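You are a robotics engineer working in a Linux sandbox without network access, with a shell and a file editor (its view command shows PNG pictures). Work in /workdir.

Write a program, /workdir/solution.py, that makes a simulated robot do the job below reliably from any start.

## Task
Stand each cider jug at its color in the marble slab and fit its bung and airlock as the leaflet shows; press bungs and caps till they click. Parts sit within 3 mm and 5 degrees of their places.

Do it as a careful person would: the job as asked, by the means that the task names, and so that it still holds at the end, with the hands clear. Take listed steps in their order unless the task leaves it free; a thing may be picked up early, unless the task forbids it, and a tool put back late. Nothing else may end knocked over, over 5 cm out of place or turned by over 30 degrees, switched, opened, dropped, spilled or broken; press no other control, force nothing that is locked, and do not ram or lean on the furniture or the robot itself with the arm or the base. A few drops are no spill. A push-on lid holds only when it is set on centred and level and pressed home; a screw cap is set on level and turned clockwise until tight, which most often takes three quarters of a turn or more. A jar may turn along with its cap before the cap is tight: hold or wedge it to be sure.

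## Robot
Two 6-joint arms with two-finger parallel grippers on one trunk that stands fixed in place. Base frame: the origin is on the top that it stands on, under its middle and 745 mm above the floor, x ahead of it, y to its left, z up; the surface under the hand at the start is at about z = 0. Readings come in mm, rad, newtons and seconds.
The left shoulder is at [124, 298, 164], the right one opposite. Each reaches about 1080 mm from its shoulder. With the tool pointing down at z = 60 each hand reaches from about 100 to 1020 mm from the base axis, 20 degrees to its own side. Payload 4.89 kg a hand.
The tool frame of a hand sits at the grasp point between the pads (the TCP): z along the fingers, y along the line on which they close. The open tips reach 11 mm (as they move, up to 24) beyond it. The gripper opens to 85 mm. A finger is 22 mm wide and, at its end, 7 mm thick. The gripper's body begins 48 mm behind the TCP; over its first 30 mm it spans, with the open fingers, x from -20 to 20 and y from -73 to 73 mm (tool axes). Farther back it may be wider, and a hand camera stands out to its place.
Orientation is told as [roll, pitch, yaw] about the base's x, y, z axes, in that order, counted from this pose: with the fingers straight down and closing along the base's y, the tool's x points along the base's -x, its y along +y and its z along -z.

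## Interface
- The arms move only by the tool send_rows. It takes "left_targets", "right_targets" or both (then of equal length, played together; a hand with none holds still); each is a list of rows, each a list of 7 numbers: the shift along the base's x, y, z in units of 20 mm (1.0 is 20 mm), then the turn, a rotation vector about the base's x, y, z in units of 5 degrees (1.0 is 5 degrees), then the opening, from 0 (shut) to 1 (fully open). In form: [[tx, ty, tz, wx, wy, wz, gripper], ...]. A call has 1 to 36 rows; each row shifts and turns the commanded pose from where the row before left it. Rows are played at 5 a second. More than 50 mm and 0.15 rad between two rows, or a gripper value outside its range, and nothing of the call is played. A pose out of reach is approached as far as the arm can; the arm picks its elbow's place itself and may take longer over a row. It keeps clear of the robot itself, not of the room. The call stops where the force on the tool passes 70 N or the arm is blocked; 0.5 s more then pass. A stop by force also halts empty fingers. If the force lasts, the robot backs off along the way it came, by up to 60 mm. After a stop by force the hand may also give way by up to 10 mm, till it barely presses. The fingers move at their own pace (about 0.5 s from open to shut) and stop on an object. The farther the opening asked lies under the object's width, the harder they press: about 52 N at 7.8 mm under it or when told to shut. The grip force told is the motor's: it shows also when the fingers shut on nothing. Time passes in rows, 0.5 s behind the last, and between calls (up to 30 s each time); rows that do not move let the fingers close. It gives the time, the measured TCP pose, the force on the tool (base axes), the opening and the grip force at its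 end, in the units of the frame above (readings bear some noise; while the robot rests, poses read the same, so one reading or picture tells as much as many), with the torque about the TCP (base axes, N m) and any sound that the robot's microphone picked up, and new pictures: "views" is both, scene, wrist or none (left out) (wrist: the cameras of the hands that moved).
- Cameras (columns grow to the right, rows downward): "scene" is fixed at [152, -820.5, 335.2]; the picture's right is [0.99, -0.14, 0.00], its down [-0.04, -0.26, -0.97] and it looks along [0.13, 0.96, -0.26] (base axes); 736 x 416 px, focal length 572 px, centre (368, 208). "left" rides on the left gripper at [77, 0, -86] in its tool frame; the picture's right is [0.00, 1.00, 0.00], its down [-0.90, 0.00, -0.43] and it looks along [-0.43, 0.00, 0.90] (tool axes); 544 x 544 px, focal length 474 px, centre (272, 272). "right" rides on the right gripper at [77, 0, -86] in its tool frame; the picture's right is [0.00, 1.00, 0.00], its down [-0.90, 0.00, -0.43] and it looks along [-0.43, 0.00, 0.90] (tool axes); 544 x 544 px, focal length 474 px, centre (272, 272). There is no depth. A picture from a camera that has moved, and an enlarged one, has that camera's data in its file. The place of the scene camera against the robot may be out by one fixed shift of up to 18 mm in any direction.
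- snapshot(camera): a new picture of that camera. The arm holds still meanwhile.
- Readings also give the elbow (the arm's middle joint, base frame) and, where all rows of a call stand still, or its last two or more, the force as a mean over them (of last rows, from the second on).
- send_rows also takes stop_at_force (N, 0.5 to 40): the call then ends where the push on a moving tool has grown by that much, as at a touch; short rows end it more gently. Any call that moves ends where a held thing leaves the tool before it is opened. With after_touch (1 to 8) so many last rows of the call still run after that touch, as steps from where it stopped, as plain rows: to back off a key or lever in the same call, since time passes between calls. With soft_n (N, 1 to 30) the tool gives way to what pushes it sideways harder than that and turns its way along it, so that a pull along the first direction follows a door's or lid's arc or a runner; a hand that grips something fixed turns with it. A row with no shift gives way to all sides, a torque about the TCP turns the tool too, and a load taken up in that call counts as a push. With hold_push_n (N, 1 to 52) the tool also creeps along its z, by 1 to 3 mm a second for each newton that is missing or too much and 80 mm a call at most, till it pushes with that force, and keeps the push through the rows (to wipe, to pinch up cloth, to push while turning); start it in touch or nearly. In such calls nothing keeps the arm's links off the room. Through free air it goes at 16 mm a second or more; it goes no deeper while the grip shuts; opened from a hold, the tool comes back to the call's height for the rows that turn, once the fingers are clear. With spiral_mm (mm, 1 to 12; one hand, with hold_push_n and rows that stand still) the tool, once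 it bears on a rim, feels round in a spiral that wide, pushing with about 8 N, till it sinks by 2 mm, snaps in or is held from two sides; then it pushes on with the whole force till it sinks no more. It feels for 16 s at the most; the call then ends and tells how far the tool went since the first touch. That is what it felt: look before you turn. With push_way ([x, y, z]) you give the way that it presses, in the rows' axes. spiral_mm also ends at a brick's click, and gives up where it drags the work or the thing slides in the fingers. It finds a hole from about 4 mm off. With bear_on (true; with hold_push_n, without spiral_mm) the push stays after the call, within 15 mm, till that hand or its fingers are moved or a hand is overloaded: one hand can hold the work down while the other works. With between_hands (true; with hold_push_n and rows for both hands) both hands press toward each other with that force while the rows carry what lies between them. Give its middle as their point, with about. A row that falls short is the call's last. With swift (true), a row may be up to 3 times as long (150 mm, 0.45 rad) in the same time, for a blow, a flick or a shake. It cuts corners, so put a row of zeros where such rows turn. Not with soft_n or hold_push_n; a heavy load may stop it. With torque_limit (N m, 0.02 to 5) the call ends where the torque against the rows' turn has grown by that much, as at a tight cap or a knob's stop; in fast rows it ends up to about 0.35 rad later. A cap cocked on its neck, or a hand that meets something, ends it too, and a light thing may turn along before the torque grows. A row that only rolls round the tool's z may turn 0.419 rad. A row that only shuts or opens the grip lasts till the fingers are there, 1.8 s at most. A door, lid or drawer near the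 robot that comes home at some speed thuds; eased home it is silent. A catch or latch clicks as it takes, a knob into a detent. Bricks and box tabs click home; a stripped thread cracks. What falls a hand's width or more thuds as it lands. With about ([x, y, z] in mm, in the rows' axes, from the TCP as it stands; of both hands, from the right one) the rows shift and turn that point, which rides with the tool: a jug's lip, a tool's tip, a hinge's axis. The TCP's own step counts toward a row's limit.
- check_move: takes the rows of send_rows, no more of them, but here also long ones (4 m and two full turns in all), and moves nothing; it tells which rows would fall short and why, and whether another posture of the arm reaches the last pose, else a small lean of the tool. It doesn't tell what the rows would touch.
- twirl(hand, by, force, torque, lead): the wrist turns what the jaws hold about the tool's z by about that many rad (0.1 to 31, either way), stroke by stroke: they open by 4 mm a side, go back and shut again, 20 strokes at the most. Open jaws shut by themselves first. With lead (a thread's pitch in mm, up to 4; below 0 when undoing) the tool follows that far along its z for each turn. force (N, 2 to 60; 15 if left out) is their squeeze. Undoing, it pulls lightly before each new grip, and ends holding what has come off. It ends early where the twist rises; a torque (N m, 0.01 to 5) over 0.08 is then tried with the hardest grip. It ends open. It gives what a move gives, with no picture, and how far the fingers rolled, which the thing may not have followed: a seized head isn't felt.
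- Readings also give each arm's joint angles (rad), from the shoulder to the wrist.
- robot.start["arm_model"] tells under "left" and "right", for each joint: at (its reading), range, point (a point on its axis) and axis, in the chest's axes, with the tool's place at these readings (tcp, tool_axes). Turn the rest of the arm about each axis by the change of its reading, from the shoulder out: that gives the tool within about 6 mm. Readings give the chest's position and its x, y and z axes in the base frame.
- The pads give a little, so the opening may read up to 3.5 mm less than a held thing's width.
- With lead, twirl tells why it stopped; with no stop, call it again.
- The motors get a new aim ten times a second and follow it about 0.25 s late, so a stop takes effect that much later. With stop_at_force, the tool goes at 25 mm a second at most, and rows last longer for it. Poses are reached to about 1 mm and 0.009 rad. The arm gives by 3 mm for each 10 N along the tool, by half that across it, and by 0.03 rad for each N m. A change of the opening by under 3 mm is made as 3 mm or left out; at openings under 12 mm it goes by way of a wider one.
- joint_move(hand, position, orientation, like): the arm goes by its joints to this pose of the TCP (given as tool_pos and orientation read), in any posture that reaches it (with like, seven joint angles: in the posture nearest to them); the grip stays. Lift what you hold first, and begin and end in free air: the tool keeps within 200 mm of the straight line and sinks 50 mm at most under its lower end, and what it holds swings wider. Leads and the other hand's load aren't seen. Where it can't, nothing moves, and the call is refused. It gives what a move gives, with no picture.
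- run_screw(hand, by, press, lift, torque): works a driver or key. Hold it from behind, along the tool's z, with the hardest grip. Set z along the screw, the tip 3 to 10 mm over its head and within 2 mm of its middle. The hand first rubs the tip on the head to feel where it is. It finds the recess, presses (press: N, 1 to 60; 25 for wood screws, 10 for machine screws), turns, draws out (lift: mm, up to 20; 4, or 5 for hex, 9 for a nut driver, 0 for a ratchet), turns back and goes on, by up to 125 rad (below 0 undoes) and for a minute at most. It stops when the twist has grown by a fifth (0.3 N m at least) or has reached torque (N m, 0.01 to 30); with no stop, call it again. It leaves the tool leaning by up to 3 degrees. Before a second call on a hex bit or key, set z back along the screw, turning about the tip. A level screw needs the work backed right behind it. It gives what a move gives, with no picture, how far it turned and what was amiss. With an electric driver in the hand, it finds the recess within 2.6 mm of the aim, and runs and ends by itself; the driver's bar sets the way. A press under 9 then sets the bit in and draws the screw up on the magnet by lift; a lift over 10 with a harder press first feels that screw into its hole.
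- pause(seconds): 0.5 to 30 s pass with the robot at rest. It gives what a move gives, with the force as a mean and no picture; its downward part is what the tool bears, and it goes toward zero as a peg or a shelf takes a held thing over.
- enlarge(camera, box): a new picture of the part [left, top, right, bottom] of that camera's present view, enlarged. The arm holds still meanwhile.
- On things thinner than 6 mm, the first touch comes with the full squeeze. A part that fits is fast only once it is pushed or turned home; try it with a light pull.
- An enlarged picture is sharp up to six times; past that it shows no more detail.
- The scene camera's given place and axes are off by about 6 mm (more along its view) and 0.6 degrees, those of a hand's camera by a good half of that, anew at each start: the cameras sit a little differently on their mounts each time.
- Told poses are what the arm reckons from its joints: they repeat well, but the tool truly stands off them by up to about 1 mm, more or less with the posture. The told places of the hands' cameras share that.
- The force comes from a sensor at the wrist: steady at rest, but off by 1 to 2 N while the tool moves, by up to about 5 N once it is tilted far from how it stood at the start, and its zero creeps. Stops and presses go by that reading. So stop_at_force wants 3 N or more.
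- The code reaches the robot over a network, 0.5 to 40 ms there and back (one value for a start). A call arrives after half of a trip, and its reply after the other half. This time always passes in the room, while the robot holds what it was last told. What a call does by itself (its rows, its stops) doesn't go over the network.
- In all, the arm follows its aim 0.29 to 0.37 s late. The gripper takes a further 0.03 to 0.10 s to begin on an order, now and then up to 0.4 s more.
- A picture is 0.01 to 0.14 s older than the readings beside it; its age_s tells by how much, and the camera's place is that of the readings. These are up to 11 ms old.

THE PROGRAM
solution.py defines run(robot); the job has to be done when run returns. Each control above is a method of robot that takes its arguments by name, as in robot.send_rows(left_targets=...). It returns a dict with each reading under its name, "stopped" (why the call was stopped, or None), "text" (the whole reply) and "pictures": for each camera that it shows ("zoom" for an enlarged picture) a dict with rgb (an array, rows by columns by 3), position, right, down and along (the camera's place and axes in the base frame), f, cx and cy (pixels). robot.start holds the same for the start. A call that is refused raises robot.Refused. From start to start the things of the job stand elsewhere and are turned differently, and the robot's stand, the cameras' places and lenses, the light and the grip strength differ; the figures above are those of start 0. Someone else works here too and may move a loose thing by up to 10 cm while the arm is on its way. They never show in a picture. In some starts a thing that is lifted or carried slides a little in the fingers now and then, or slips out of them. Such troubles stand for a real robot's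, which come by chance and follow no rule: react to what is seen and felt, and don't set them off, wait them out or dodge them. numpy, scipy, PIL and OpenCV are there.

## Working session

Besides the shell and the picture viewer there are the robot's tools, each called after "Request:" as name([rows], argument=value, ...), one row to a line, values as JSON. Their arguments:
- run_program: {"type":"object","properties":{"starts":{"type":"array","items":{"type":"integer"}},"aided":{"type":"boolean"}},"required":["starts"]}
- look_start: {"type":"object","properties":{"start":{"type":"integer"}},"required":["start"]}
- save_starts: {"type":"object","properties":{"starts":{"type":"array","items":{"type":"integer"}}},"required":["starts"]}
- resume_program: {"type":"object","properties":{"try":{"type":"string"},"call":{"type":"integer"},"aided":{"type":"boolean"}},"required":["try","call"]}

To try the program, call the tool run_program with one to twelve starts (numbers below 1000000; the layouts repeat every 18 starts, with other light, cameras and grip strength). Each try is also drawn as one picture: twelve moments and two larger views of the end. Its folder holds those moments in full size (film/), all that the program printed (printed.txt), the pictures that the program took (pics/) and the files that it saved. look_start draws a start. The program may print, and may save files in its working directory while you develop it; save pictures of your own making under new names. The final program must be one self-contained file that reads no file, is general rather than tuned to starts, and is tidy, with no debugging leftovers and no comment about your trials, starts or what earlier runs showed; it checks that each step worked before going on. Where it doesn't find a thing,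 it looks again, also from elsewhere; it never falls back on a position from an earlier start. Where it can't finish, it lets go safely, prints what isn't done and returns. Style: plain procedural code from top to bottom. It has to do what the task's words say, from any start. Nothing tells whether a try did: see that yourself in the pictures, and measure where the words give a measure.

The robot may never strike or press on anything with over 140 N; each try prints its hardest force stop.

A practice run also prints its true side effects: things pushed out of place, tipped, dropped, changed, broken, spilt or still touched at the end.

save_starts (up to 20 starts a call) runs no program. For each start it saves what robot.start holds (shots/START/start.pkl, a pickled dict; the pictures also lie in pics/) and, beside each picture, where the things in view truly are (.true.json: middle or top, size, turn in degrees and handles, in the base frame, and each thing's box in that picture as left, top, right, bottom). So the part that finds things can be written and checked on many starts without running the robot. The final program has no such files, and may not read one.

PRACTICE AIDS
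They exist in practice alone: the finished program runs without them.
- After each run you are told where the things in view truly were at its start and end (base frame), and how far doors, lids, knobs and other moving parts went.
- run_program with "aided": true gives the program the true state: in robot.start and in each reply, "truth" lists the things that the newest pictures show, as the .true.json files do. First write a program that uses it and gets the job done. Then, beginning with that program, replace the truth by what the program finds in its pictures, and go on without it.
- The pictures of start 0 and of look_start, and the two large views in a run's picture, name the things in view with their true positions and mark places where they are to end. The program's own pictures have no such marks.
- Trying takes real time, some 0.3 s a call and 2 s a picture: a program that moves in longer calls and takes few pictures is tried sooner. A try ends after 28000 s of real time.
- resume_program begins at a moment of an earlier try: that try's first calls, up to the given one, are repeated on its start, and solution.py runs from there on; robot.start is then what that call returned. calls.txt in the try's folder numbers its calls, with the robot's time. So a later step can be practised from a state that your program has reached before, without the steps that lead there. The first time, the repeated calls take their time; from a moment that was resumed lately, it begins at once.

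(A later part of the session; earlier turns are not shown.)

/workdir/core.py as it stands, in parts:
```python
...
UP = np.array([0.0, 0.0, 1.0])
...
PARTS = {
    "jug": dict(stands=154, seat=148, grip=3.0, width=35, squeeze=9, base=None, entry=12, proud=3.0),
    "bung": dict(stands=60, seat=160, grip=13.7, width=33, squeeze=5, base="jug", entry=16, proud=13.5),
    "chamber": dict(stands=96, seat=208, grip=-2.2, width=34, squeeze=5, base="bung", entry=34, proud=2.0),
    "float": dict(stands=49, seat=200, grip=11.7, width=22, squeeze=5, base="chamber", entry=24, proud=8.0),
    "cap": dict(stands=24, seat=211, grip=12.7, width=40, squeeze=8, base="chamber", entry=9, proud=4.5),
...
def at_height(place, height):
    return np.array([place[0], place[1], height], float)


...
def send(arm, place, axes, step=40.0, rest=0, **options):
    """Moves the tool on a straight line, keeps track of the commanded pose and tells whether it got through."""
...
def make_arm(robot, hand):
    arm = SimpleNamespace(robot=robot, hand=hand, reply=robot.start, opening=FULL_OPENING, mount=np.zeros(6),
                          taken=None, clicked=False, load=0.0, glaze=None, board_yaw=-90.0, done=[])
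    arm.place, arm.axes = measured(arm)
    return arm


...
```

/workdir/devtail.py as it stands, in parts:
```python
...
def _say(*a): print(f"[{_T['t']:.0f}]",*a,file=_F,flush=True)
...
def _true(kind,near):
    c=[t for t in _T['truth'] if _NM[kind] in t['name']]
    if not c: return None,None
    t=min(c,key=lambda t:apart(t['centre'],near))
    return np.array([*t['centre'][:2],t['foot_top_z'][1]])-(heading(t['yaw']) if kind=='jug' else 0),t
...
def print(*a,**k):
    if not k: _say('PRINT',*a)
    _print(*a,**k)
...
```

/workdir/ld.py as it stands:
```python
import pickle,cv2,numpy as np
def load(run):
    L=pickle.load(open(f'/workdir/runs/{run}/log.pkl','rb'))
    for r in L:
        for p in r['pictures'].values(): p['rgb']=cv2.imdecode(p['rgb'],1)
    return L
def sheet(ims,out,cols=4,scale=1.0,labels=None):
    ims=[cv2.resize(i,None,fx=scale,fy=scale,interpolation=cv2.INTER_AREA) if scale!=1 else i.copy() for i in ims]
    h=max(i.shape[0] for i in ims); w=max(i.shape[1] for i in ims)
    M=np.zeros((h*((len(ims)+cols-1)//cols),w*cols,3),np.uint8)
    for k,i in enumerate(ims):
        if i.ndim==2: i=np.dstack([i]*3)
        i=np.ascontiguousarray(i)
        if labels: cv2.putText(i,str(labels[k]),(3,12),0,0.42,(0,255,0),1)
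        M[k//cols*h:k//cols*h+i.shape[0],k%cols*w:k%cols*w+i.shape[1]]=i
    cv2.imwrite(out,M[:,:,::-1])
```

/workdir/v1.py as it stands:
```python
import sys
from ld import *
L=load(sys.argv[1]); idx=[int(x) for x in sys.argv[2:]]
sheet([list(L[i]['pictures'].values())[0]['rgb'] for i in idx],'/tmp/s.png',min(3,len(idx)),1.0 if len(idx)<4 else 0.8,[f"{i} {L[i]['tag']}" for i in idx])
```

```bash
cd /workdir; sed -n '/left bung/,/left chamber/p' runs/022_start11/out.txt | cut -c1-130 | grep -v "handle\|slab yaw"; echo; sed -n '/right chamber/,/left float/p' runs/022_start14/out.txt | cut -c1-130;echo; sed -n '/left cap/,/right cap/p' runs/022_start15/out.txt | cut -c1-130; echo; sed -n '/right float/,+6p' runs/022_start16/out.txt | cut -c1-130; sed -n '/left float/,+8p' runs/022_start13/out.txt | cut -c1-130;  grep -B3 WITHD runs/022_start[34]/out.txt | cut -c20-150
```

```text
[134] ===== left bung call 112
[136] #31 seek bung [277.4, 419.6, 60.0] sup 0.70 err [-0.6, -0.4, -0.0] tyaw -94.0 tilt 0 
[136] grasp (45, 0) facing -93.6
[140] #32 close [-0.0, -0.2, 0.0] sup 0.78 err [-0.7, -0.6, 0.0] tyaw -94.0 tilt 0
[145]    !! ['stopped in row 3 (left hand): the held thing left the tool; the commanded pose is now the measured o']
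[147]    !! ['stopped in row 3 (left hand): the held thing left the tool; the commanded pose is now the measured o']
[147] PRINT left arm, place part bung - it slipped out of the fingers
[152] #33 seek bung [277.1, 419.2, 60.0] sup 0.76 err [0.1, 0.2, 0.0] tyaw -94.0 tilt 0 
[152] grasp (45, 0) facing -93.9
[156] #34 close [-0.1, -0.4, 0.0] sup 0.81 err [-0.0, -0.2, 0.0] tyaw -94.0 tilt 0
[166] #35 seek jug in the slab [276.3, 33.6, 148.0] sup 0.84 err [0.3, -0.4, -0.0] tyaw -89.0 tilt 0 
[169] #36 hold: slide [-0.2, -0.4, -0.7] turn [0.0, 0.0, 0.0] sup 0.85 w 29.6 err [-0.3, -0.6, 0.6] tyaw -88.0 tilt 0
[174]   guard 9 stopped off [0.3, -0.3, 9.6] F [-0.5, -0.1, -2.2]
[182]   guard 5 stopped off [-0.2, 0.2, 11.0] F [-1.0, 1.0, 1.0]
[188]    !! ['heard: snap']
[188]   press [6, 14, 18, 22, 25, 25] z 184.5 True
[195] #37 seek bung in the slab [276.0, 33.7, 160.0] sup 0.88 err [-1.0, -0.3, -1.0] tyaw -88.0 tilt 1 
[198] ===== right bung call 164
[202] #39 seek bung [267.7, -185.3, 60.0] sup 0.87 err [0.7, -0.3, -0.0] tyaw -87.0 tilt 0 
[202] grasp (45, 0) facing -87.0
[206] #40 close [-0.7, 0.1, 0.0] sup 0.80 err [-0.0, -0.2, 0.0] tyaw -87.0 tilt 0
[210]    !! ['stopped in row 3 (right hand): the held thing left the tool; the commanded pose is now the measured ']
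[216] #41 seek jug in the slab [273.3, 142.2, 148.0] sup 0.77 err [0.3, -0.8, -0.0] tyaw -88.0 tilt 0 
[219] #42 hold: slide [-0.3, 0.3, 0.5] turn [0.0, 0.0, 0.0] sup 0.80 w 29.2 err [0.1, -0.2, 0.1] tyaw -89.0 tilt 0
[223]   guard 9 stopped off [0.1, -0.3, 14.0] F [0.2, 0.4, -0.6]
[232]   guard 5 stopped off [0.2, 0.4, 15.1] F [-0.1, 0.3, 1.3]
[240]    !! ['heard: snap']
[240]   press [5, 11, 9, 14, 18, 22, 26, 31, 28] z 183.4 True
[247] #43 seek bung in the slab [273.7, 142.6, 160.0] sup 0.87 err [0.7, -0.4, 0.0] tyaw -89.0 tilt 1 
[251] ===== left chamber call 207

[253] ===== right chamber call 220
[255] #47 seek chamber [270.8, -172.3, 96.0] sup 0.92 err [0.8, -0.3, 0.0] tyaw -90.0 tilt 0 
[255] grasp (45, 0) facing -89.6
[259] #48 close [-0.4, -0.4, -0.0] sup 0.98 err [0.4, -0.7, 0.0] tyaw -90.0 tilt 0
[264] PRINT right arm, place part chamber - it slipped out of the fingers
[268]    !! ['heard: thud']
[268] #49 seek chamber [271.1, -172.7, 96.0] sup 0.93 err [1.1, 0.3, 0.0] tyaw -86.0 tilt 0 
[268] grasp (45, 0) facing -89.6
[272] #50 close [-0.4, -0.5, -0.0] sup 0.98 err [0.7, -0.2, 0.0] tyaw -86.0 tilt 0
[282] #51 seek bung in the slab [325.6, 91.9, 160.0] sup 0.84 err [0.6, -1.1, -1.0] tyaw -122.0 tilt 1 
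[284] #52 hold: slide [0.1, -0.4, -0.3] turn [0.0, 0.0, 0.0] sup 0.78 w 33.3 err [0.6, -0.5, -0.4] tyaw -112.0 tilt 0
[290]   guard 6 stopped off [0.3, -0.3, 4.5] F [1.7, -1.1, 1.3]
[294] #53 seek chamber in the slab [326.0, 91.6, 208.0] sup 0.83 err [1.0, -0.4, -1.0] tyaw -112.0 tilt 0 
[294] #53 close [0.0, 0.0, 0.0] sup 0.83 err [1.0, -0.4, -0.9] tyaw -112.0 tilt 0
[297] ===== left float call 259

[358] ===== left cap call 315
[361] #65 seek cap [268.9, 333.9, 24.0] sup 1.00 err [0.9, -1.1, -0.0] tyaw -96.0 tilt 0 
[361] grasp (45, 4) facing -95.1
[365] #66 close [-0.4, 0.3, 0.0] sup 0.92 err [0.6, -0.9, 0.0] tyaw -96.0 tilt 0
[369] PRINT left arm, place part cap - the fingers shut on nothing
[376] #69 seek cap [325.7, 321.9, 24.0] sup 1.00 err [0.7, -1.1, 0.0] tyaw -95.0 tilt 0 
[376] grasp (45, 0) facing -95.1
[380] #70 close [-1.0, 0.4, 0.0] sup 0.98 err [-0.3, -0.7, 0.0] tyaw -95.0 tilt 0
[390] #71 seek chamber in the slab [291.0, 57.5, 208.0] sup 0.88 err [-0.0, -1.5, -0.0] tyaw -65.0 tilt 0 
[393] #72 hold: slide [-0.6, -0.6, -0.8] turn [0.0, 0.0, 0.0] sup 0.88 w 39.1 err [0.2, -0.6, -0.4] tyaw -65.0 tilt 0
[396]   guard 6 stopped off [0.3, -0.1, 4.6] F [0.2, 0.3, 0.6]
[404]   guard 5 stopped off [0.4, -0.0, 6.2] F [0.2, -0.4, -0.2]
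[409]    !! ['heard: snap']
[409]   press [4, 11, 16, 21, 28] z 234.3 True
[414] ===== right cap call 370

[346] ===== right float call 292
[349] #61 seek float [363.7, -300.9, 49.0] sup 0.92 err [-0.3, 1.1, 0.0] tyaw -94.0 tilt 0 
[349] grasp (45, 0) facing -93.7
[353] #62 close [0.5, -0.9, 0.0] sup 0.93 err [0.1, 0.3, 0.0] tyaw -94.0 tilt 0
[362]    !! ['heard: thud', 'stopped in row 4 (right hand): the held thing left the tool; the commanded pose is now the measured '
[362] PRINT right arm, place part float - it slipped out of the fingers
[380] PRINT right arm, place part float - the float is not to be seen
[301] ===== left float call 251
[303] #53 seek float [364.0, 365.3, 49.0] sup 0.94 err [1.0, 1.3, 0.0] tyaw -90.0 tilt 0 
[303] grasp (45, 0) facing -90.4
[307] #54 close [0.2, -0.3, 0.0] sup 0.94 err [1.2, 1.0, 0.0] tyaw -90.0 tilt 0
[314]    !! ['stopped in row 4 (left hand): the held thing left the tool; the commanded pose is now the measured o']
[314] PRINT left arm, place part float - it slipped out of the fingers
[317] #55 seek float [362.0, 363.7, 49.0] sup 0.96 err [1.0, 1.7, 0.0] tyaw -79.0 tilt 0 
[317] grasp (45, 0) facing -90.4
[321] #56 close [0.3, -0.5, 0.0] sup 0.99 err [1.3, 1.2, 0.0] tyaw -79.0 tilt 0
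.txt-[74] handle -82.9 err [0.7, -0.6, -0.1] tyaw -83.0 tilt 0
.txt-[74] #18 hold: slide [-1.2, -0.7, -2.4] turn [0.0, 0.0, 4.5] sup 0.61 w 33.9 err [0.8, -0.6, -0.1] tyaw -83.0 tilt 0
.txt-[77]   guard 6 stopped off [0.5, 0.4, 8.8] F [0.5, 0.0, -6.7]
.txt:[80] WITHDRAW True

.txt-[114] handle -105.6 err [-1.6, -0.6, 0.0] tyaw -106.0 tilt 0
.txt-[114] #27 hold: slide [-0.5, -0.1, -0.2] turn [0.0, 0.0, 0.5] sup 0.86 w 34.0 err [-1.6, -0.6, 0.0] tyaw -106.0 tilt 0
.txt-[117]   guard 6 stopped off [0.1, 0.2, 7.2] F [0.1, -0.8, -4.9]
.txt:[120] WITHDRAW True
```

```bash
cd /workdir; grep -E " 3(5[3-9]|6[0-3])\.[0-9] s" runs/022_start16/calls.txt | tr '\n' ';'; echo; grep -E " 2(59|6[0-9])\.[0-9] s" runs/022_start14/calls.txt| tr '\n' ';'; echo;  grep -E " 14[0-8]\.[0-9] s" runs/022_start11/calls.txt| tr '\n' ';'; echo; grep -E " 3(0[7-9]|1[0-5])\.[0-9] s" runs/022_start13/calls.txt| tr '\n' ';'; echo; grep -E " 4(2[5-9]|3[0-6])\.[0-9] s" runs/022_start13/calls.txt| tr '\n' ';'; echo; sed -n '/right cap/,+8p' runs/022_start13/out.txt | cut -c1-130; python3 - <<'E'
from ld import *
for run,idx in (('022_start14',(49,)),('022_start16',(63,)),('022_start13',(55,)),('022_start11',(33,))):
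    L=load(run)
    for i in idx:
        r=L[i]; print(run,r['tag'],r[r['hand']+'_tool_pos'],r[r['hand']+'_gripper_width'])
E
python3 v1.py 022_start16 61 63 64
```

```text
301 353.0 s send_rows;302 353.0 s snapshot;303 354.2 s send_rows;304 355.7 s send_rows;305 357.4 s send_rows;306 358.8 s send_rows;307 361.1 s send_rows;308 361.1 s check_move;309 362.5 s send_rows;310 363.4 s send_rows;311 363.4 s check_move;
228 259.7 s send_rows;229 261.7 s send_rows;230 263.1 s send_rows;231 264.4 s send_rows;232 266.6 s send_rows;233 266.6 s check_move;234 268.4 s send_rows;235 268.4 s snapshot;236 268.7 s check_move;
121 140.5 s send_rows;122 140.5 s snapshot;123 141.4 s send_rows;124 142.9 s send_rows;125 144.6 s send_rows;126 146.8 s send_rows;
262 308.0 s send_rows;263 309.5 s send_rows;264 311.0 s send_rows;265 312.3 s send_rows;266 313.6 s send_rows;267 315.5 s send_rows;268 315.5 s check_move;
370 425.8 s send_rows;371 427.5 s send_rows;372 427.5 s snapshot;373 428.6 s send_rows;374 430.1 s send_rows;375 432.0 s send_rows;376 433.8 s send_rows;377 436.5 s send_rows;378 436.5 s check_move;
[420] ===== right cap call 362
[424] #72 seek cap [271.8, -259.2, 24.0] sup 0.76 err [0.8, -0.2, -0.0] tyaw -83.0 tilt 0 
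[424] grasp (45, 0) facing -82.7
[428] #73 close [-0.1, 0.2, 0.0] sup 0.95 err [0.7, -0.1, 0.0] tyaw -83.0 tilt 0
[434]    !! ['stopped in row 4 (right hand): the held thing left the tool; the commanded pose is now the measured ']
[434] PRINT right arm, place part cap - it slipped out of the fingers
[438] #74 seek cap [272.1, -258.5, 24.0] sup 0.80 err [1.1, -0.5, 0.0] tyaw -88.0 tilt 0 
[438] grasp (45, 0) facing -82.7
[442] #75 close [-0.5, 0.4, 0.0] sup 0.94 err [0.6, -0.1, 0.0] tyaw -88.0 tilt 0
022_start14 chamber take/locate_part [270.7, -172.4, 319.1] 56.4
022_start16 float take/locate_part [364.0, -301.4, 320.0] 44.4
022_start13 float take/locate_part [364.2, 364.5, 320.4] 44.3
022_start11 bung take/locate_part [277.7, 419.3, 320.5] 55.0
```

View /tmp/s.png

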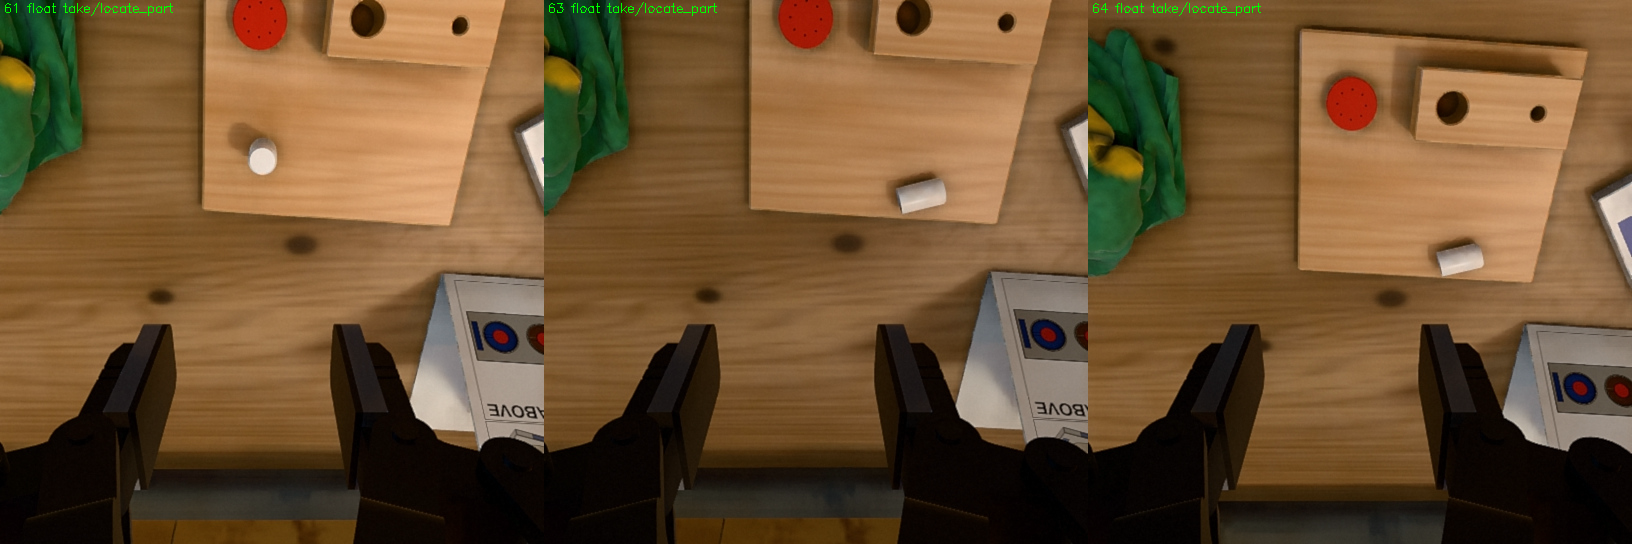

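```bash
cd /workdir; cat > exp_tail.py <<'E'
def _exp(robot):
    _T['calls']=0
    hand='left' if robot.start['left_gripper_width']<50 and robot.start['left_finger_force']>1 else 'right'
    if robot.start['t']<200: hand='left'
    arm=make_arm(robot,hand); t0=robot.start['t']
    kind='bung' if t0<200 else 'chamber' if t0<300 else 'float'
    arm.opening=PARTS[kind]['width']-PARTS[kind]['squeeze']; p0=arm.place
    def rep(tag,pic=True):
        a=arm.reply; tr=''
        if pic:
            robot.snapshot(camera=hand); p,t=_true(kind,p0); tr=t and (t['centre'],t['yaw'],t['tilt'])
        _say(tag,a['t'],'tcp',a[hand+'_tool_pos'],'w',a[hand+'_gripper_width'],a[hand+'_finger_force'],'F',a[hand+'_ft_force'],tr)
    rep('start',False)
    if kind=='bung':
        send(arm,arm.place,arm.axes,rest=2); rep('grip')
        for i in range(4): send(arm,arm.place,arm.axes); rep('wait')
    send(arm,arm.place+45*UP,arm.axes,step=15); rep('lift')
    for i in range(3): send(arm,arm.place,arm.axes); rep('wait')
    send(arm,at_height(arm.place,320),arm.axes,step=30); rep('up')
    for i in range(3): send(arm,arm.place,arm.axes); rep('wait')
_run=_exp
E
cat core.py devtail.py exp_tail.py > solution.py
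```

```text
(no output)
```

Request:
resume_program(try="022_start14", call=230, aided=true)

```text
start 14: the program ran to its end; ended at 271 s after 16 calls; force stops 0; side effects: cider airlock is still touched; picture: runs/023_start14/film.png
truly, at the start (base frame, mm): marble jug slab middle [301.0, 43.0, 9.0], turned -115.0 degrees; brown stoneware jug middle [370.0, -196.0, 83.0], turned -55.0 degrees; airlock chamber middle [270.0, -172.0, 55.0], turned -90.0 degrees; airlock float middle [370.0, -300.0, 31.0], turned -90.0 degrees; blue stoneware jug middle [373.0, 383.0, 83.0], turned -54.0 degrees; airlock chamber middle [273.0, 405.0, 55.0], turned -89.0 degrees; airlock float middle [375.0, 278.0, 31.0], turned -89.0 degrees; rubber bung middle [270.0, -235.0, 46.0], turned -90.0 degrees; airlock cap middle [275.0, -308.0, 18.0], turned -90.0 degrees; rubber bung middle [274.0, 342.0, 46.0], turned -89.0 degrees; airlock cap middle [280.0, 269.0, 18.0], turned -89.0 degrees; airlock leaflet middle [597.0, -5.0, 133.0], turned -91.0 degrees; brown jug board middle [325.0, -240.0, 24.0], turned -90.0 degrees; blue jug board middle [329.0, 338.0, 24.0], turned -89.0 degrees
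truly, at the end (base frame, mm): marble jug slab middle [301.0, 43.0, 9.0], turned -115.0 degrees; brown stoneware jug middle [325.0, 92.0, 77.0], turned -114.0 degrees; airlock chamber middle [270.0, -173.0, 268.0], turned -89.0 degrees; airlock float middle [370.0, -300.0, 31.0], turned -90.0 degrees; blue stoneware jug middle [278.0, -7.0, 77.0], turned -115.0 degrees; airlock chamber middle [279.0, -6.0, 167.0], turned -114.0 degrees; airlock float middle [375.0, 278.0, 31.0], turned -89.0 degrees; rubber bung middle [325.0, 93.0, 147.0], turned -122.0 degrees; airlock cap middle [275.0, -308.0, 18.0], turned -90.0 degrees; rubber bung middle [279.0, -6.0, 146.0], turned -115.0 degrees; airlock cap middle [280.0, 269.0, 18.0], turned -89.0 degrees; brown jug board middle [325.0, -240.0, 24.0], turned -90.0 degrees; blue jug board middle [329.0, 338.0, 24.0], turned -89.0 degrees; airlock leaflet middle [597.0, -5.0, 133.0], turned -91.0 degrees
```

Request:
resume_program(try="022_start16", call=305, aided=true)

```text
start 16: the program ran to its end; ended at 367 s after 16 calls; force stops 0; side effects: cider float is still touched; picture: runs/024_start16/film.png
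truly, at the start (base frame, mm): marble jug slab middle [336.0, 52.0, 9.0], turned -58.0 degrees; brown stoneware jug middle [371.0, -198.0, 83.0], turned -59.0 degrees; blue stoneware jug middle [363.0, 384.0, 83.0], turned -63.0 degrees; airlock chamber middle [267.0, 421.0, 55.0], turned -98.0 degrees; airlock float middle [349.0, 281.0, 31.0], turned -98.0 degrees; rubber bung middle [268.0, -230.0, 46.0], turned -94.0 degrees; airlock cap middle [269.0, -303.0, 18.0], turned -94.0 degrees; rubber bung middle [258.0, 358.0, 46.0], turned -98.0 degrees; airlock cap middle [254.0, 285.0, 18.0], turned -98.0 degrees; airlock leaflet middle [590.0, 70.0, 133.0], turned -94.0 degrees; blue jug board middle [312.0, 346.0, 24.0], turned -98.0 degrees; brown jug board middle [323.0, -239.0, 24.0], turned -94.0 degrees
truly, at the end (base frame, mm): marble jug slab middle [336.0, 52.0, 9.0], turned -58.0 degrees; airlock chamber middle [308.0, 99.0, 167.0], turned -58.0 degrees; airlock float middle [364.0, -302.0, 290.0], turned -94.0 degrees; blue stoneware jug middle [365.0, 5.0, 77.0], turned -58.0 degrees; airlock chamber middle [365.0, 6.0, 167.0], turned -59.0 degrees; airlock float middle [366.0, 6.0, 182.0], turned -58.0 degrees; rubber bung middle [308.0, 99.0, 146.0], turned -59.0 degrees; airlock cap middle [269.0, -303.0, 18.0], turned -94.0 degrees; airlock cap middle [255.0, 286.0, 18.0], turned -98.0 degrees; brown jug board middle [323.0, -239.0, 24.0], turned -94.0 degrees; blue jug board middle [314.0, 348.0, 24.0], turned -98.0 degrees; small green t-shirt middle [317.0, -526.0, 32.0], its own corners (two of the hem, then the upper outer ends) [[241.0, -531.0, 2.0], [311.0, -523.0, 1.0], [370.0, -620.0, 1.0], [264.0, -456.0, 1.0]], the middle of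 its top edge [409.0, -552.0, 2.0], 20% lying open
```

Request:
resume_program(try="022_start11", call=124, aided=true)

```text
start 11: the program ran to its end; ended at 159 s after 26 calls; force stops 0; side effects: cider bung is still touched; picture: runs/025_start11/film.png
truly, at the start (base frame, mm): marble jug slab middle [273.0, 88.0, 9.0], turned -88.0 degrees; brown stoneware jug middle [366.0, -141.0, 83.0], turned -52.0 degrees; airlock chamber middle [264.0, -122.0, 55.0], turned -87.0 degrees; airlock float middle [370.0, -245.0, 31.0], turned -87.0 degrees; blue stoneware jug middle [380.0, 453.0, 83.0], turned -59.0 degrees; airlock chamber middle [282.0, 483.0, 55.0], turned -94.0 degrees; airlock float middle [373.0, 349.0, 31.0], turned -94.0 degrees; rubber bung middle [267.0, -185.0, 46.0], turned -87.0 degrees; airlock cap middle [275.0, -258.0, 18.0], turned -87.0 degrees; rubber bung middle [278.0, 420.0, 46.0], turned -94.0 degrees; airlock cap middle [278.0, 347.0, 18.0], turned -94.0 degrees; airlock leaflet middle [601.0, 162.0, 133.0], turned -95.0 degrees; brown jug board middle [322.0, -188.0, 24.0], turned -87.0 degrees
truly, at the end (base frame, mm): marble jug slab middle [273.0, 88.0, 9.0], turned -88.0 degrees; brown stoneware jug middle [273.0, 142.0, 77.0], turned -88.0 degrees; airlock float middle [370.0, -245.0, 31.0], turned -87.0 degrees; blue stoneware jug middle [276.0, 33.0, 77.0], turned -89.0 degrees; airlock chamber middle [282.0, 483.0, 55.0], turned -94.0 degrees; airlock float middle [373.0, 349.0, 31.0], turned -94.0 degrees; airlock cap middle [275.0, -258.0, 18.0], turned -87.0 degrees; rubber bung middle [278.0, 420.0, 292.0], turned -94.0 degrees; airlock cap middle [278.0, 347.0, 18.0], turned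 -94.0 degrees; small green t-shirt middle [317.0, -476.0, 32.0], its own corners (two of the hem, then the upper outer ends) [[241.0, -481.0, 2.0], [311.0, -473.0, 1.0], [370.0, -570.0, 1.0], [264.0, -406.0, 1.0]], the middle of its top edge [409.0, -502.0, 2.0], 20% lying open; blue jug board middle [332.0, 411.0, 24.0], turned -94.0 degrees
```

```bash
cd /workdir; cat runs/02[345]*/out.txt | cut -c1-150
```

```text
[0] start 263.1 tcp [270.6, -173.1, 93.7] w 32.7 18.9 F [0.5, -0.6, 0.7] 
[264] lift 264.4 tcp [270.2, -173.0, 138.9] w 32.7 1.7 F [0.8, -0.3, -0.8] ([269.0, -172.0, 87.0], -89.0, 0)
[265] wait 265.2 tcp [270.4, -173.0, 138.7] w 32.7 19.0 F [0.6, -0.4, -0.3] ([270.0, -172.0, 87.0], -89.0, 0)
[266] wait 266.1 tcp [270.4, -173.0, 138.7] w 32.7 19.1 F [0.5, -0.2, -0.5] ([270.0, -172.0, 87.0], -89.0, 0)
[267] wait 266.9 tcp [270.4, -173.0, 138.7] w 32.7 19.7 F [0.6, -0.1, -0.5] ([270.0, -172.0, 87.0], -89.0, 0)
[269] up 268.9 tcp [270.7, -173.2, 320.1] w 32.7 19.4 F [0.4, -0.5, -0.4] ([270.0, -173.0, 268.0], -89.0, 0)
[270] wait 269.8 tcp [270.7, -173.2, 320.0] w 32.7 19.1 F [0.1, -0.7, -0.5] ([270.0, -173.0, 268.0], -89.0, 0)
[271] wait 270.6 tcp [270.7, -173.2, 320.0] w 32.7 18.9 F [0.0, -0.8, -0.7] ([270.0, -173.0, 268.0], -89.0, 0)
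[271] wait 271.4 tcp [270.7, -173.2, 320.0] w 32.7 19.3 F [0.4, -0.9, -0.4] ([270.0, -173.0, 268.0], -89.0, 0)
[0] start 357.4 tcp [364.4, -301.2, 60.9] w 22.1 20.5 F [0.0, -0.1, 0.8] 
[359] lift 358.9 tcp [363.5, -301.1, 105.4] w 22.1 20.8 F [-0.7, -0.3, 0.0] ([364.0, -301.0, 75.0], -94.0, 0)
[360] wait 359.9 tcp [363.6, -301.1, 105.4] w 22.1 20.2 F [-0.9, -0.4, -0.1] ([364.0, -301.0, 75.0], -94.0, 0)
[361] wait 360.9 tcp [363.6, -301.1, 105.4] w 22.1 20.7 F [-0.6, -0.4, 0.0] ([364.0, -301.0, 75.0], -94.0, 0)
[362] wait 361.8 tcp [363.6, -301.1, 105.4] w 22.1 20.0 F [-0.7, 0.0, 0.1] ([364.0, -301.0, 75.0], -94.0, 0)
[364] up 364.1 tcp [364.2, -301.7, 320.2] w 22.1 20.7 F [-0.6, -0.1, 0.1] ([364.0, -302.0, 290.0], -94.0, 0)
[365] wait 365.1 tcp [364.2, -301.7, 320.2] w 22.1 20.7 F [-0.5, -0.1, 0.2] ([364.0, -302.0, 290.0], -94.0, 0)
[366] wait 366.1 tcp [364.2, -301.7, 320.2] w 22.1 20.2 F [-0.5, -0.3, 0.1] ([364.0, -302.0, 290.0], -94.0, 0)
[367] wait 367.0 tcp [364.2, -301.7, 320.2] w 22.1 20.3 F [-0.4, -0.5, 0.5] ([364.0, -302.0, 290.0], -94.0, 0)
[0] start 142.9 tcp [277.7, 419.3, 73.9] w 56.6 0.0 F [-0.5, 0.3, 0.5] 
[145]    !! ['stopped in row 3 (left hand): the held thing left the tool; the commanded pose is now the measured o']
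[145] grip 144.6 tcp [277.7, 419.2, 73.4] w 30.0 7.6 F [-0.6, 0.8, 0.8] ([277.0, 420.0, 46.0], -94.0, 0)
[146] wait 146.3 tcp [277.7, 419.2, 73.7] w 28.1 0.1 F [-0.5, 0.8, 0.7] ([278.0, 420.0, 46.0], -94.0, 0)
[147]    !! ['stopped in row 1 (left hand): the held thing left the tool; the commanded pose is now the measured o']
[147] wait 146.9 tcp [277.8, 419.3, 73.6] w 31.6 4.3 F [-0.6, 0.7, 0.9] ([278.0, 420.0, 46.0], -94.0, 0)
[149]    !! ['stopped in row 1 (left hand): the held thing left the tool; the commanded pose is now the measured o']
[149] wait 148.6 tcp [277.8, 419.2, 73.9] w 29.6 6.6 F [-0.7, 0.4, 1.0] ([278.0, 420.0, 46.0], -94.0, 0)
[150] wait 149.5 tcp [277.8, 419.3, 73.9] w 29.6 7.5 F [-0.5, 0.4, 1.0] ([278.0, 420.0, 46.0], -94.0, 0)
[151] lift 150.9 tcp [277.6, 419.2, 119.0] w 29.6 6.8 F [-0.5, 0.1, -0.4] ([277.0, 419.0, 91.0], -94.0, 0)
[152] wait 151.9 tcp [277.7, 419.3, 119.0] w 29.6 7.3 F [-0.5, 0.2, -0.1] ([277.0, 420.0, 91.0], -94.0, 0)
[153] wait 152.8 tcp [277.7, 419.3, 119.0] w 29.6 7.3 F [-0.5, -0.2, -0.2] ([277.0, 420.0, 91.0], -94.0, 0)
[154] wait 153.8 tcp [277.7, 419.3, 119.0] w 29.6 6.9 F [-0.6, 0.1, -0.4] ([277.0, 420.0, 91.0], -94.0, 0)
[156] up 156.0 tcp [277.8, 419.7, 320.2] w 29.6 6.8 F [-0.3, 0.1, 0.1] ([278.0, 420.0, 292.0], -94.0, 0)
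[157] wait 156.9 tcp [277.8, 419.7, 320.0] w 29.6 7.3 F [0.0, 0.2, -0.1] ([278.0, 420.0, 292.0], -94.0, 0)
[158] wait 157.9 tcp [277.8, 419.7, 320.0] w 29.6 6.3 F [-0.2, 0.0, 0.2] ([278.0, 420.0, 292.0], -94.0, 0)
[159] wait 158.9 tcp [277.8, 419.7, 320.0] w 29.6 7.3 F [-0.4, 0.3, 0.1] ([278.0, 420.0, 292.0], -94.0, 0)
```

```bash
cd /workdir && wc -l core.py devtail.py && cat mk.sh && sed -n 1,330p core.py
```

```text
  729 core.py
   76 devtail.py
  805 total
cd /workdir; cat core.py devtail.py > solution.py; python3 -m py_compile solution.py
"""Stands two cider jugs in the marble slab and fits each with its bung and airlock.

Each arm serves the board on its own side and finds everything with its hand camera.
The leaflet's order is kept: jugs, bungs, chambers, floats, caps. Units are mm, degrees and newtons.
A thing's place is the middle of its top.
"""
from types import SimpleNamespace

import cv2
import numpy as np
from scipy.optimize import least_squares
from scipy.spatial.transform import Rotation

UP = np.array([0.0, 0.0, 1.0])
TOOL_DOWN = np.diag([-1.0, 1.0, -1.0])
SIDES = {"left": 1, "right": -1}
GLAZES = ("blue", "brown")
FULL_OPENING = 85.0
SHUT_TIPS = 23.7        # how far the shut finger tips reach beyond the TCP
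CAMERA_BEHIND = 77.0    # how far the hand camera stands out from the tool's axis
TRAVEL = 320.0          # TCP height at which a held part clears everything on the top
CLEARANCE = 22.0        # how much wider than a part the fingers open
SLAB_TOP = 18.0
RECESS = 55.0           # from the slab's middle to each recess
ATTEMPTS = 4

# stands, seat: height of the top on the board and when fitted.   grip: TCP over the top when held.
# width, squeeze: the part's width and how far under it the fingers are sent.
# base: the part that it goes into.   entry: how deep it goes in.
# proud: how far over its seat it may stop when set in with a light push.
PARTS = {
    "jug": dict(stands=154, seat=148, grip=3.0, width=35, squeeze=9, base=None, entry=12, proud=3.0),
    "bung": dict(stands=60, seat=160, grip=13.7, width=33, squeeze=5, base="jug", entry=16, proud=13.5),
    "chamber": dict(stands=96, seat=208, grip=-2.2, width=34, squeeze=5, base="bung", entry=34, proud=2.0),
    "float": dict(stands=49, seat=200, grip=11.7, width=22, squeeze=5, base="chamber", entry=24, proud=8.0),
    "cap": dict(stands=24, seat=211, grip=12.7, width=40, squeeze=8, base="chamber", entry=9, proud=4.5),
}

# hull: (height, radius) of the rings that make up the silhouette.
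# rings: (height, radius, sense) of sharp inner edges.   tones: weights of red, green, blue that rise into the part.
SHAPES = {
    "jug": dict(hull=[(-1, 17), (-50, 37.3), (-55, 39), (-58.8, 39.4)], rings=[(0, 12.3, 1)], tones=[(-0.5, -0.6, 0.1)]),
    "bung": dict(hull=[(0, 15.4), (-2.5, 16.4), (-12.3, 16.3)], rings=[(0, 5.95, -1)],
                 tones=[(0.7, 0, -1), (0.5, 0.3, -0.5)]),
    "chamber": dict(hull=[(-0.5, 17), (-48, 17)], rings=[(-0.5, 17, 1), (-0.5, 15.4, -1)],
                    tones=[(-1, -0.5, 1.4), (0.1, 0.8, 0.6)]),
    "float": dict(hull=[(0, 9.5), (-2.5, 11), (-37, 11)], rings=[], tones=[(0, 0, 1), (-0.7, 0, 1)]),
    "cap": dict(hull=[(0, 18.9), (-2.2, 19.6), (-12, 19.6)], rings=[], tones=[(1, -1.2, 0)]),
}

# (radius, height) along the middle of a jug's handle
HANDLE = np.array([(20, -12.5), (23, -12.3), (26, -13), (29, -15), (32, -18.5), (34.5, -22.5), (36.5, -26.5),
                   (38.5, -32), (40, -33)])


class Trouble(Exception):
    """A step did not work out."""


# ---------------------------------------------------------------- geometry

def heading(yaw):
    return np.array([np.cos(np.radians(yaw)), np.sin(np.radians(yaw)), 0.0])


def turned(yaw, pitch=0.0):
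    return Rotation.from_euler("ZY", [yaw, pitch], degrees=True).as_matrix()


def tool_axes(yaw, lean=0.0):
    """The tool pointing down, leaning about the line on which its fingers close."""
    return turned(yaw, lean) @ TOOL_DOWN


def wrap(angle):
    return (angle + 180) % 360 - 180


def at_height(place, height):
    return np.array([place[0], place[1], height], float)


def apart(one, other):
    return float(np.hypot(one[0] - other[0], one[1] - other[1]))


def ramp(values, low, high):
    return np.clip((values - low) / (high - low), 0, 1)


# ---------------------------------------------------------------- pictures

def camera_of(picture, mount):
    """The camera's place and axes, corrected by its mount's shift and turn."""
    axes = np.array([picture["right"], picture["down"], picture["along"]], float)
    return {"place": np.array(picture["position"], float) + mount[:3] @ axes,
            "axes": Rotation.from_rotvec(mount[3:]).as_matrix() @ axes,
            "f": picture["f"], "centre": np.array([picture["cx"], picture["cy"]]) - 0.5}


def make_view(picture, mount):
    """A picture with its camera and, for each colour of the job, a map of where it shows."""
    rgb = cv2.GaussianBlur(np.asarray(picture["rgb"], np.float32), (0, 0), 0.8)
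    red, green, blue = np.moveaxis(np.log(rgb + 8), 2, 0)
    redness, yellowness = red - green, green - blue
    light = rgb.max(axis=2) / max(float(np.percentile(rgb.max(axis=2), 70)), 1.0)
    grey = ramp(np.abs(redness) + np.abs(yellowness), 0.55, 0.25)
    colours = {
        "blue": ramp(yellowness, -0.2, -0.45) * ramp(redness, 0.15, -0.05),
        "brown": ramp(redness, 0.36, 0.48) * ramp(redness, 1.15, 0.9) * ramp(light, 0.95, 0.75) * ramp(light, 0.08, 0.16),
        "orange": ramp(redness + yellowness, 0.95, 1.3) * ramp(redness, 1.0, 0.8) * ramp(light, 0.45, 0.65),
        "red": ramp(redness, 0.8, 1.15) * ramp(light, 0.15, 0.3),
        "grey": grey * ramp(light, 0.15, 0.3),
        "white": grey * ramp(light, 0.6, 0.95),
        "dark": ramp(light, 0.4, 0.15),
    }
    return {**camera_of(picture, mount), "picture": picture, "rgb": rgb, "colours": colours}


def project(view, points):
    local = (points - view["place"]) @ view["axes"].T
    return view["centre"] + view["f"] * local[..., :2] / np.maximum(local[..., 2:], 1.0)


def sample(image, pixels):
    pixels = pixels.astype(np.float32)
    return cv2.remap(image, pixels[..., 0], pixels[..., 1], cv2.INTER_LINEAR)


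def candidates(view, pattern, near, reach, count):
    """The best places near a point for a pattern of coloured rings (height, inner, outer, colour, weight)."""
    cell = 1.5
    half = int((reach + max(ring[2] for ring in pattern)) / cell) + 1
    grid = np.stack(np.meshgrid(*[np.arange(-half, half + 1) * cell] * 2), axis=-1)
    distance = np.linalg.norm(grid, axis=2)
    score = np.zeros(distance.shape)
    for height, inner, outer, colour, weight in pattern:
        plane = np.dstack([grid + near[:2], np.full(distance.shape, near[2] + height)])
        middle = slice(half - int(outer / cell), half + int(outer / cell) + 1)
        ring = ((distance >= inner) & (distance <= outer))[middle, middle].astype(np.float32)
        score += weight * cv2.filter2D(sample(view["colours"][colour], project(view, plane)), -1, ring / ring.sum())
    score[distance > reach] = -1
    found = []
    for _ in range(count):
        best = np.unravel_index(score.argmax(), score.shape)
        found.append((near + [*grid[best], 0], float(score[best])))
        score[np.linalg.norm(grid - grid[best], axis=2) < 25] = -1
    return found


def contrast(view, pixels, normals, offsets, tones):
    """The relative rise of any of the tones into an outline at offsets along its normals, and which points are in view."""
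    at = pixels[:, None] + offsets[:, None] * normals[:, None]
    outer, inner = sample(view["rgb"], at - normals[:, None]), sample(view["rgb"], at + normals[:, None])
    shown = ((at > 2) & (at < np.array(view["rgb"].shape[1::-1]) - 3)).all(axis=(1, 2))
    level = (inner + outer).max(axis=2).mean(axis=1, keepdims=True) / 2
    return ((inner - outer) @ np.array(tones).T).max(axis=2) / (level + 20) * shown[:, None], shown


def fit_outline(view, outline, tones, guess, spread, search):
    """Fits outline(values) -> (points, tangents) to the picture's edges; support is the share that lies on one."""
    guess, spread = np.array(guess, float), np.array(spread, float)
    values = guess.copy()
    for stage, reach in enumerate((search, 5, 3, 2, 1.5)):
        points, tangents = outline(values)
        pixels = project(view, points)
        along = project(view, points + 0.1 * tangents) - pixels
        normals = along[:, ::-1] * [1, -1] / np.linalg.norm(along, axis=1, keepdims=True)
        slopes = 100 * np.stack([((project(view, outline(values + nudge)[0]) - pixels) * normals).sum(axis=1)
                                 for nudge in np.diag(spread / 100)], axis=1)
        offsets = np.arange(-reach, reach + 0.1, 0.25)
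        rise, shown = contrast(view, pixels, normals, offsets, tones)
        if stage == 0:
            shifts = np.stack(np.meshgrid(offsets[::2], offsets[::2]), axis=-1).reshape(-1, 2)
            shifts = shifts[np.linalg.norm(shifts, axis=1) <= reach]
            index = np.round((normals @ shifts.T + reach) * 4).astype(int)
            votes = np.tanh(np.take_along_axis(rise, index, axis=1) / 0.25).sum(axis=0)
            miss, trust = normals @ shifts[votes.argmax()], shown * 1.0
        else:
            miss = offsets[rise.argmax(axis=1)]
            trust = (np.abs(miss) < reach) * ramp(rise.max(axis=1), 0.02, 0.1)
        weight = trust
        for _ in range(5):
            step = np.linalg.solve(slopes.T @ (slopes * weight[:, None]) + np.eye(len(values)),
                                   slopes.T @ (weight * miss) + (guess - values) / spread)
            weight = trust / (1 + ((miss - slopes @ step) / (0.35 * min(reach, 5))) ** 2)
        values = values + step * spread
    good = trust * (np.abs(miss - slopes @ step) < 1)
    return {"values": values, "support": good.sum() / max(shown.sum(), 0.6 * len(shown)), "good": good,
            "edges": pixels + miss[:, None] * normals, "normals": normals}


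# ---------------------------------------------------------------- the slab

def slab_outline(values):
    """The long sides and the two colour bars of the slab at (x, y, z, yaw), with the marble to their right."""
    lines = [((-125, 68), (125, 68), 20), ((125, -68), (-125, -68), 20)]
    for x in (-115, 115):
        lines += [((x + 7.3, -37), (x + 7.3, 37), 20), ((x + 5, 39.7), (x - 5, 39.7), 8),
                  ((x - 7.3, 37), (x - 7.3, -37), 20), ((x - 5, -39.7), (x + 5, -39.7), 8)]
    axes = np.array([heading(values[3]), heading(values[3] + 90)])
    points = np.concatenate([np.linspace(start, end, count) for start, end, count in lines])
    tangents = np.concatenate([np.tile(np.sign(np.subtract(end, start)), (count, 1)) for start, end, count in lines])
    return values[:3] + points @ axes, tangents @ axes


def fit_slab(view, middle, yaw, search=12):
    fit = fit_outline(view, slab_outline, [(-0.3, -0.7, 0)], [*middle, yaw], [4, 4, 4, 3], search)
    return {**fit, "top": at_height(fit["values"], SLAB_TOP), "yaw": wrap(fit["values"][3])}


def find_slab(view, glaze, near, reach):
    """The slab, found by its empty recess of one colour. Its yaw points to the blue end."""
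    pattern = [(-12, 0, 36, glaze, 0.5), (0, 46, 52, "white", 0.5)]
    recess, score = candidates(view, pattern, near, reach + RECESS, 1)[0]
    if score < 0.6:
        return None

    def shows(colour, distance):
        strips = [recess + distance * heading(yaw) + np.outer(range(-38, 39, 4), heading(yaw + 90)) for yaw in range(360)]
        return sample(view["colours"][colour], project(view, np.array(strips))).mean(axis=1)

    bar = 2 * shows(glaze, 60) - shows(glaze, 49) - shows(glaze, 71) - shows("white", 60) + shows("white", 71)
    end = np.convolve(np.tile(bar, 3), np.ones(5), "same")[360:720].argmax()
    fits = [fit_slab(view, recess - RECESS * heading(way), way if glaze == "blue" else way + 180)
            for way in (end - 3, end, end + 3)]
    fit = max(fits, key=lambda fit: fit["support"])
    return fit if fit["support"] > 0.55 else None


def solve_mount(sightings):
    """The camera's shift and turn on its mount that make views of the slab from several sides agree."""
    def misses(unknown):
        points = slab_outline([*unknown[6:8], SLAB_TOP + 0.8, unknown[8]])[0]
        rows = [((project(camera_of(picture, unknown[:6]), points) - fit["edges"]) * fit["normals"]).sum(axis=1) * fit["good"]
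                for picture, fit in sightings]
        return np.concatenate(rows + [unknown[:6] / [2, 2, 4, 0.003, 0.003, 0.003]])

    start = np.concatenate([np.zeros(6), sightings[0][1]["values"][[0, 1, 3]]])
    result = least_squares(misses, start, x_scale=[1, 1, 1, 0.003, 0.003, 0.003, 1, 1, 0.3])
    return result.x[:6], float(np.sqrt(np.mean(result.fun ** 2)))


# ---------------------------------------------------------------- the parts

def round_outline(view, shape, top):
    """The silhouette and sharp rings of an upright round part, as points about its top and their tangents."""
    eye = view["place"] - top
    outward = np.array([heading(angle) for angle in range(0, 360, 4)])
    around = np.cross(UP, outward)
    heights, radii = np.array(shape["hull"], float).T
    scale = eye[2] / (eye[2] - heights)
    ring = (np.outer(outward @ eye, 1 - scale) + radii * scale).argmax(axis=1)
    points, tangents = [outward * radii[ring, None] + UP * heights[ring, None]], [around]
    for height, radius, sense in shape["rings"]:
        points.append((outward * radius + UP * height)[::2])
        tangents.append(sense * around[::2])
    return np.concatenate(points), np.concatenate(tangents)


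def fit_part(view, kind, top, spread=(4, 4, 0.1), search=14, squash=np.eye(3)):
    points, tangents = round_outline(view, SHAPES[kind], top)
    fit = fit_outline(view, lambda place: (place + points @ squash, tangents), SHAPES[kind]["tones"], top, spread, search)
    return {**fit, "top": fit["values"]}


def fit_standing(view, kind, top):
    """An upright part near a place, at that height unless its size in the picture clearly tells another."""
    level = fit_part(view, kind, top)
    if level["support"] > 0.6:
        return level
    sight = (view["place"] - top) / (view["place"] - top)[2]
    others = [fit_part(view, kind, top + rise * sight, (4, 4, 4)) for rise in (-12, -6, 6, 12)]
    free = max(others, key=lambda fit: fit["support"])
    return free if free["support"] > level["support"] + 0.2 else level


def colour_pattern(kind, glaze):
    return {"jug": [(-45, 22, 35, glaze, 1), (-60, 47, 54, glaze, -0.7), (0, 0, 8, "dark", 0.3)],
            "bung": [(0, 8, 14.5, "orange", 1), (-6, 22, 27, "orange", -1), (0, 0, 4, "orange", -0.5)],
            "chamber": [(-24, 0, 14, "grey", 1), (-24, 27, 33, "grey", -0.7), (-20, 0, 8, "white", -0.2)],
            "float": [(0, 0, 9, "white", 1), (0, 15, 19, "white", -0.7)],
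            "cap": [(0, 0, 17, "red", 1), (-6, 25, 30, "red", -1)]}[kind]


def find_part(view, kind, glaze, near, reach):
    """The upright part of this kind that is best seen within reach of a place."""
    least = 0.1 if kind == "chamber" else 0.5
    fits = [{**fit_standing(view, kind, top), "score": score}
            for top, score in candidates(view, colour_pattern(kind, glaze), near, reach, 6) if score > least]
    return max((fit for fit in fits if fit["support"] > 0.55), key=lambda fit: fit["support"] + fit["score"] / 2, default=None)


def find_fitted(view, kind, glaze, near, reach):
    """A part that sits on top of the jug of this colour in the slab (or that jug itself)."""
    lip, score = candidates(view, colour_pattern("jug", glaze), at_height(near, PARTS["jug"]["seat"]), reach, 1)[0]
    if score < 0.3:
        return None
    fit = fit_part(view, kind, at_height(fit_part(view, "jug", lip)["top"], PARTS[kind]["seat"]), search=8)
    return fit if fit["support"] > 0.35 else None


def handle_yaw(view, top, near, reach):
    """The way that a jug's handle points: that in which both of its sides show as edges."""
    yaws = near + np.arange(-reach, reach, 0.5)
    across = np.arange(-5.5, 5.6, 0.25)
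    middles = top + HANDLE[:, :1] * np.array([[heading(yaw)] for yaw in yaws]) + HANDLE[:, 1:] * UP
    spots = middles[:, :, None] + across[:, None] * np.array([[[heading(yaw + 90)]] for yaw in yaws])
    tones = np.log(sample(view["rgb"], project(view, spots).reshape(len(yaws), -1, 2)) + 20).reshape(spots.shape)
    change = np.tanh(np.linalg.norm(tones[:, :, 4:] - tones[:, :, :-4], axis=3) / 0.3)
    side = np.exp(-0.5 * ((across[2:-2] - 3.4) / 0.6) ** 2)
    return wrap(yaws[np.sqrt((change @ side) * (change @ side[::-1])).mean(axis=1).argmax()])


# ---------------------------------------------------------------- moving an arm

def measured(arm):
    axes = Rotation.from_euler("xyz", arm.reply[arm.hand + "_orientation"]).as_matrix() @ TOOL_DOWN
    return np.array(arm.reply[arm.hand + "_tool_pos"], float), axes


def push_felt(arm):
    return arm.reply[arm.hand + "_ft_force"][2]


def holds(arm):
    return arm.reply[arm.hand + "_finger_force"] > 3 and arm.reply[arm.hand + "_gripper_width"] > 12


def make_row(shift, turn, opening):
```

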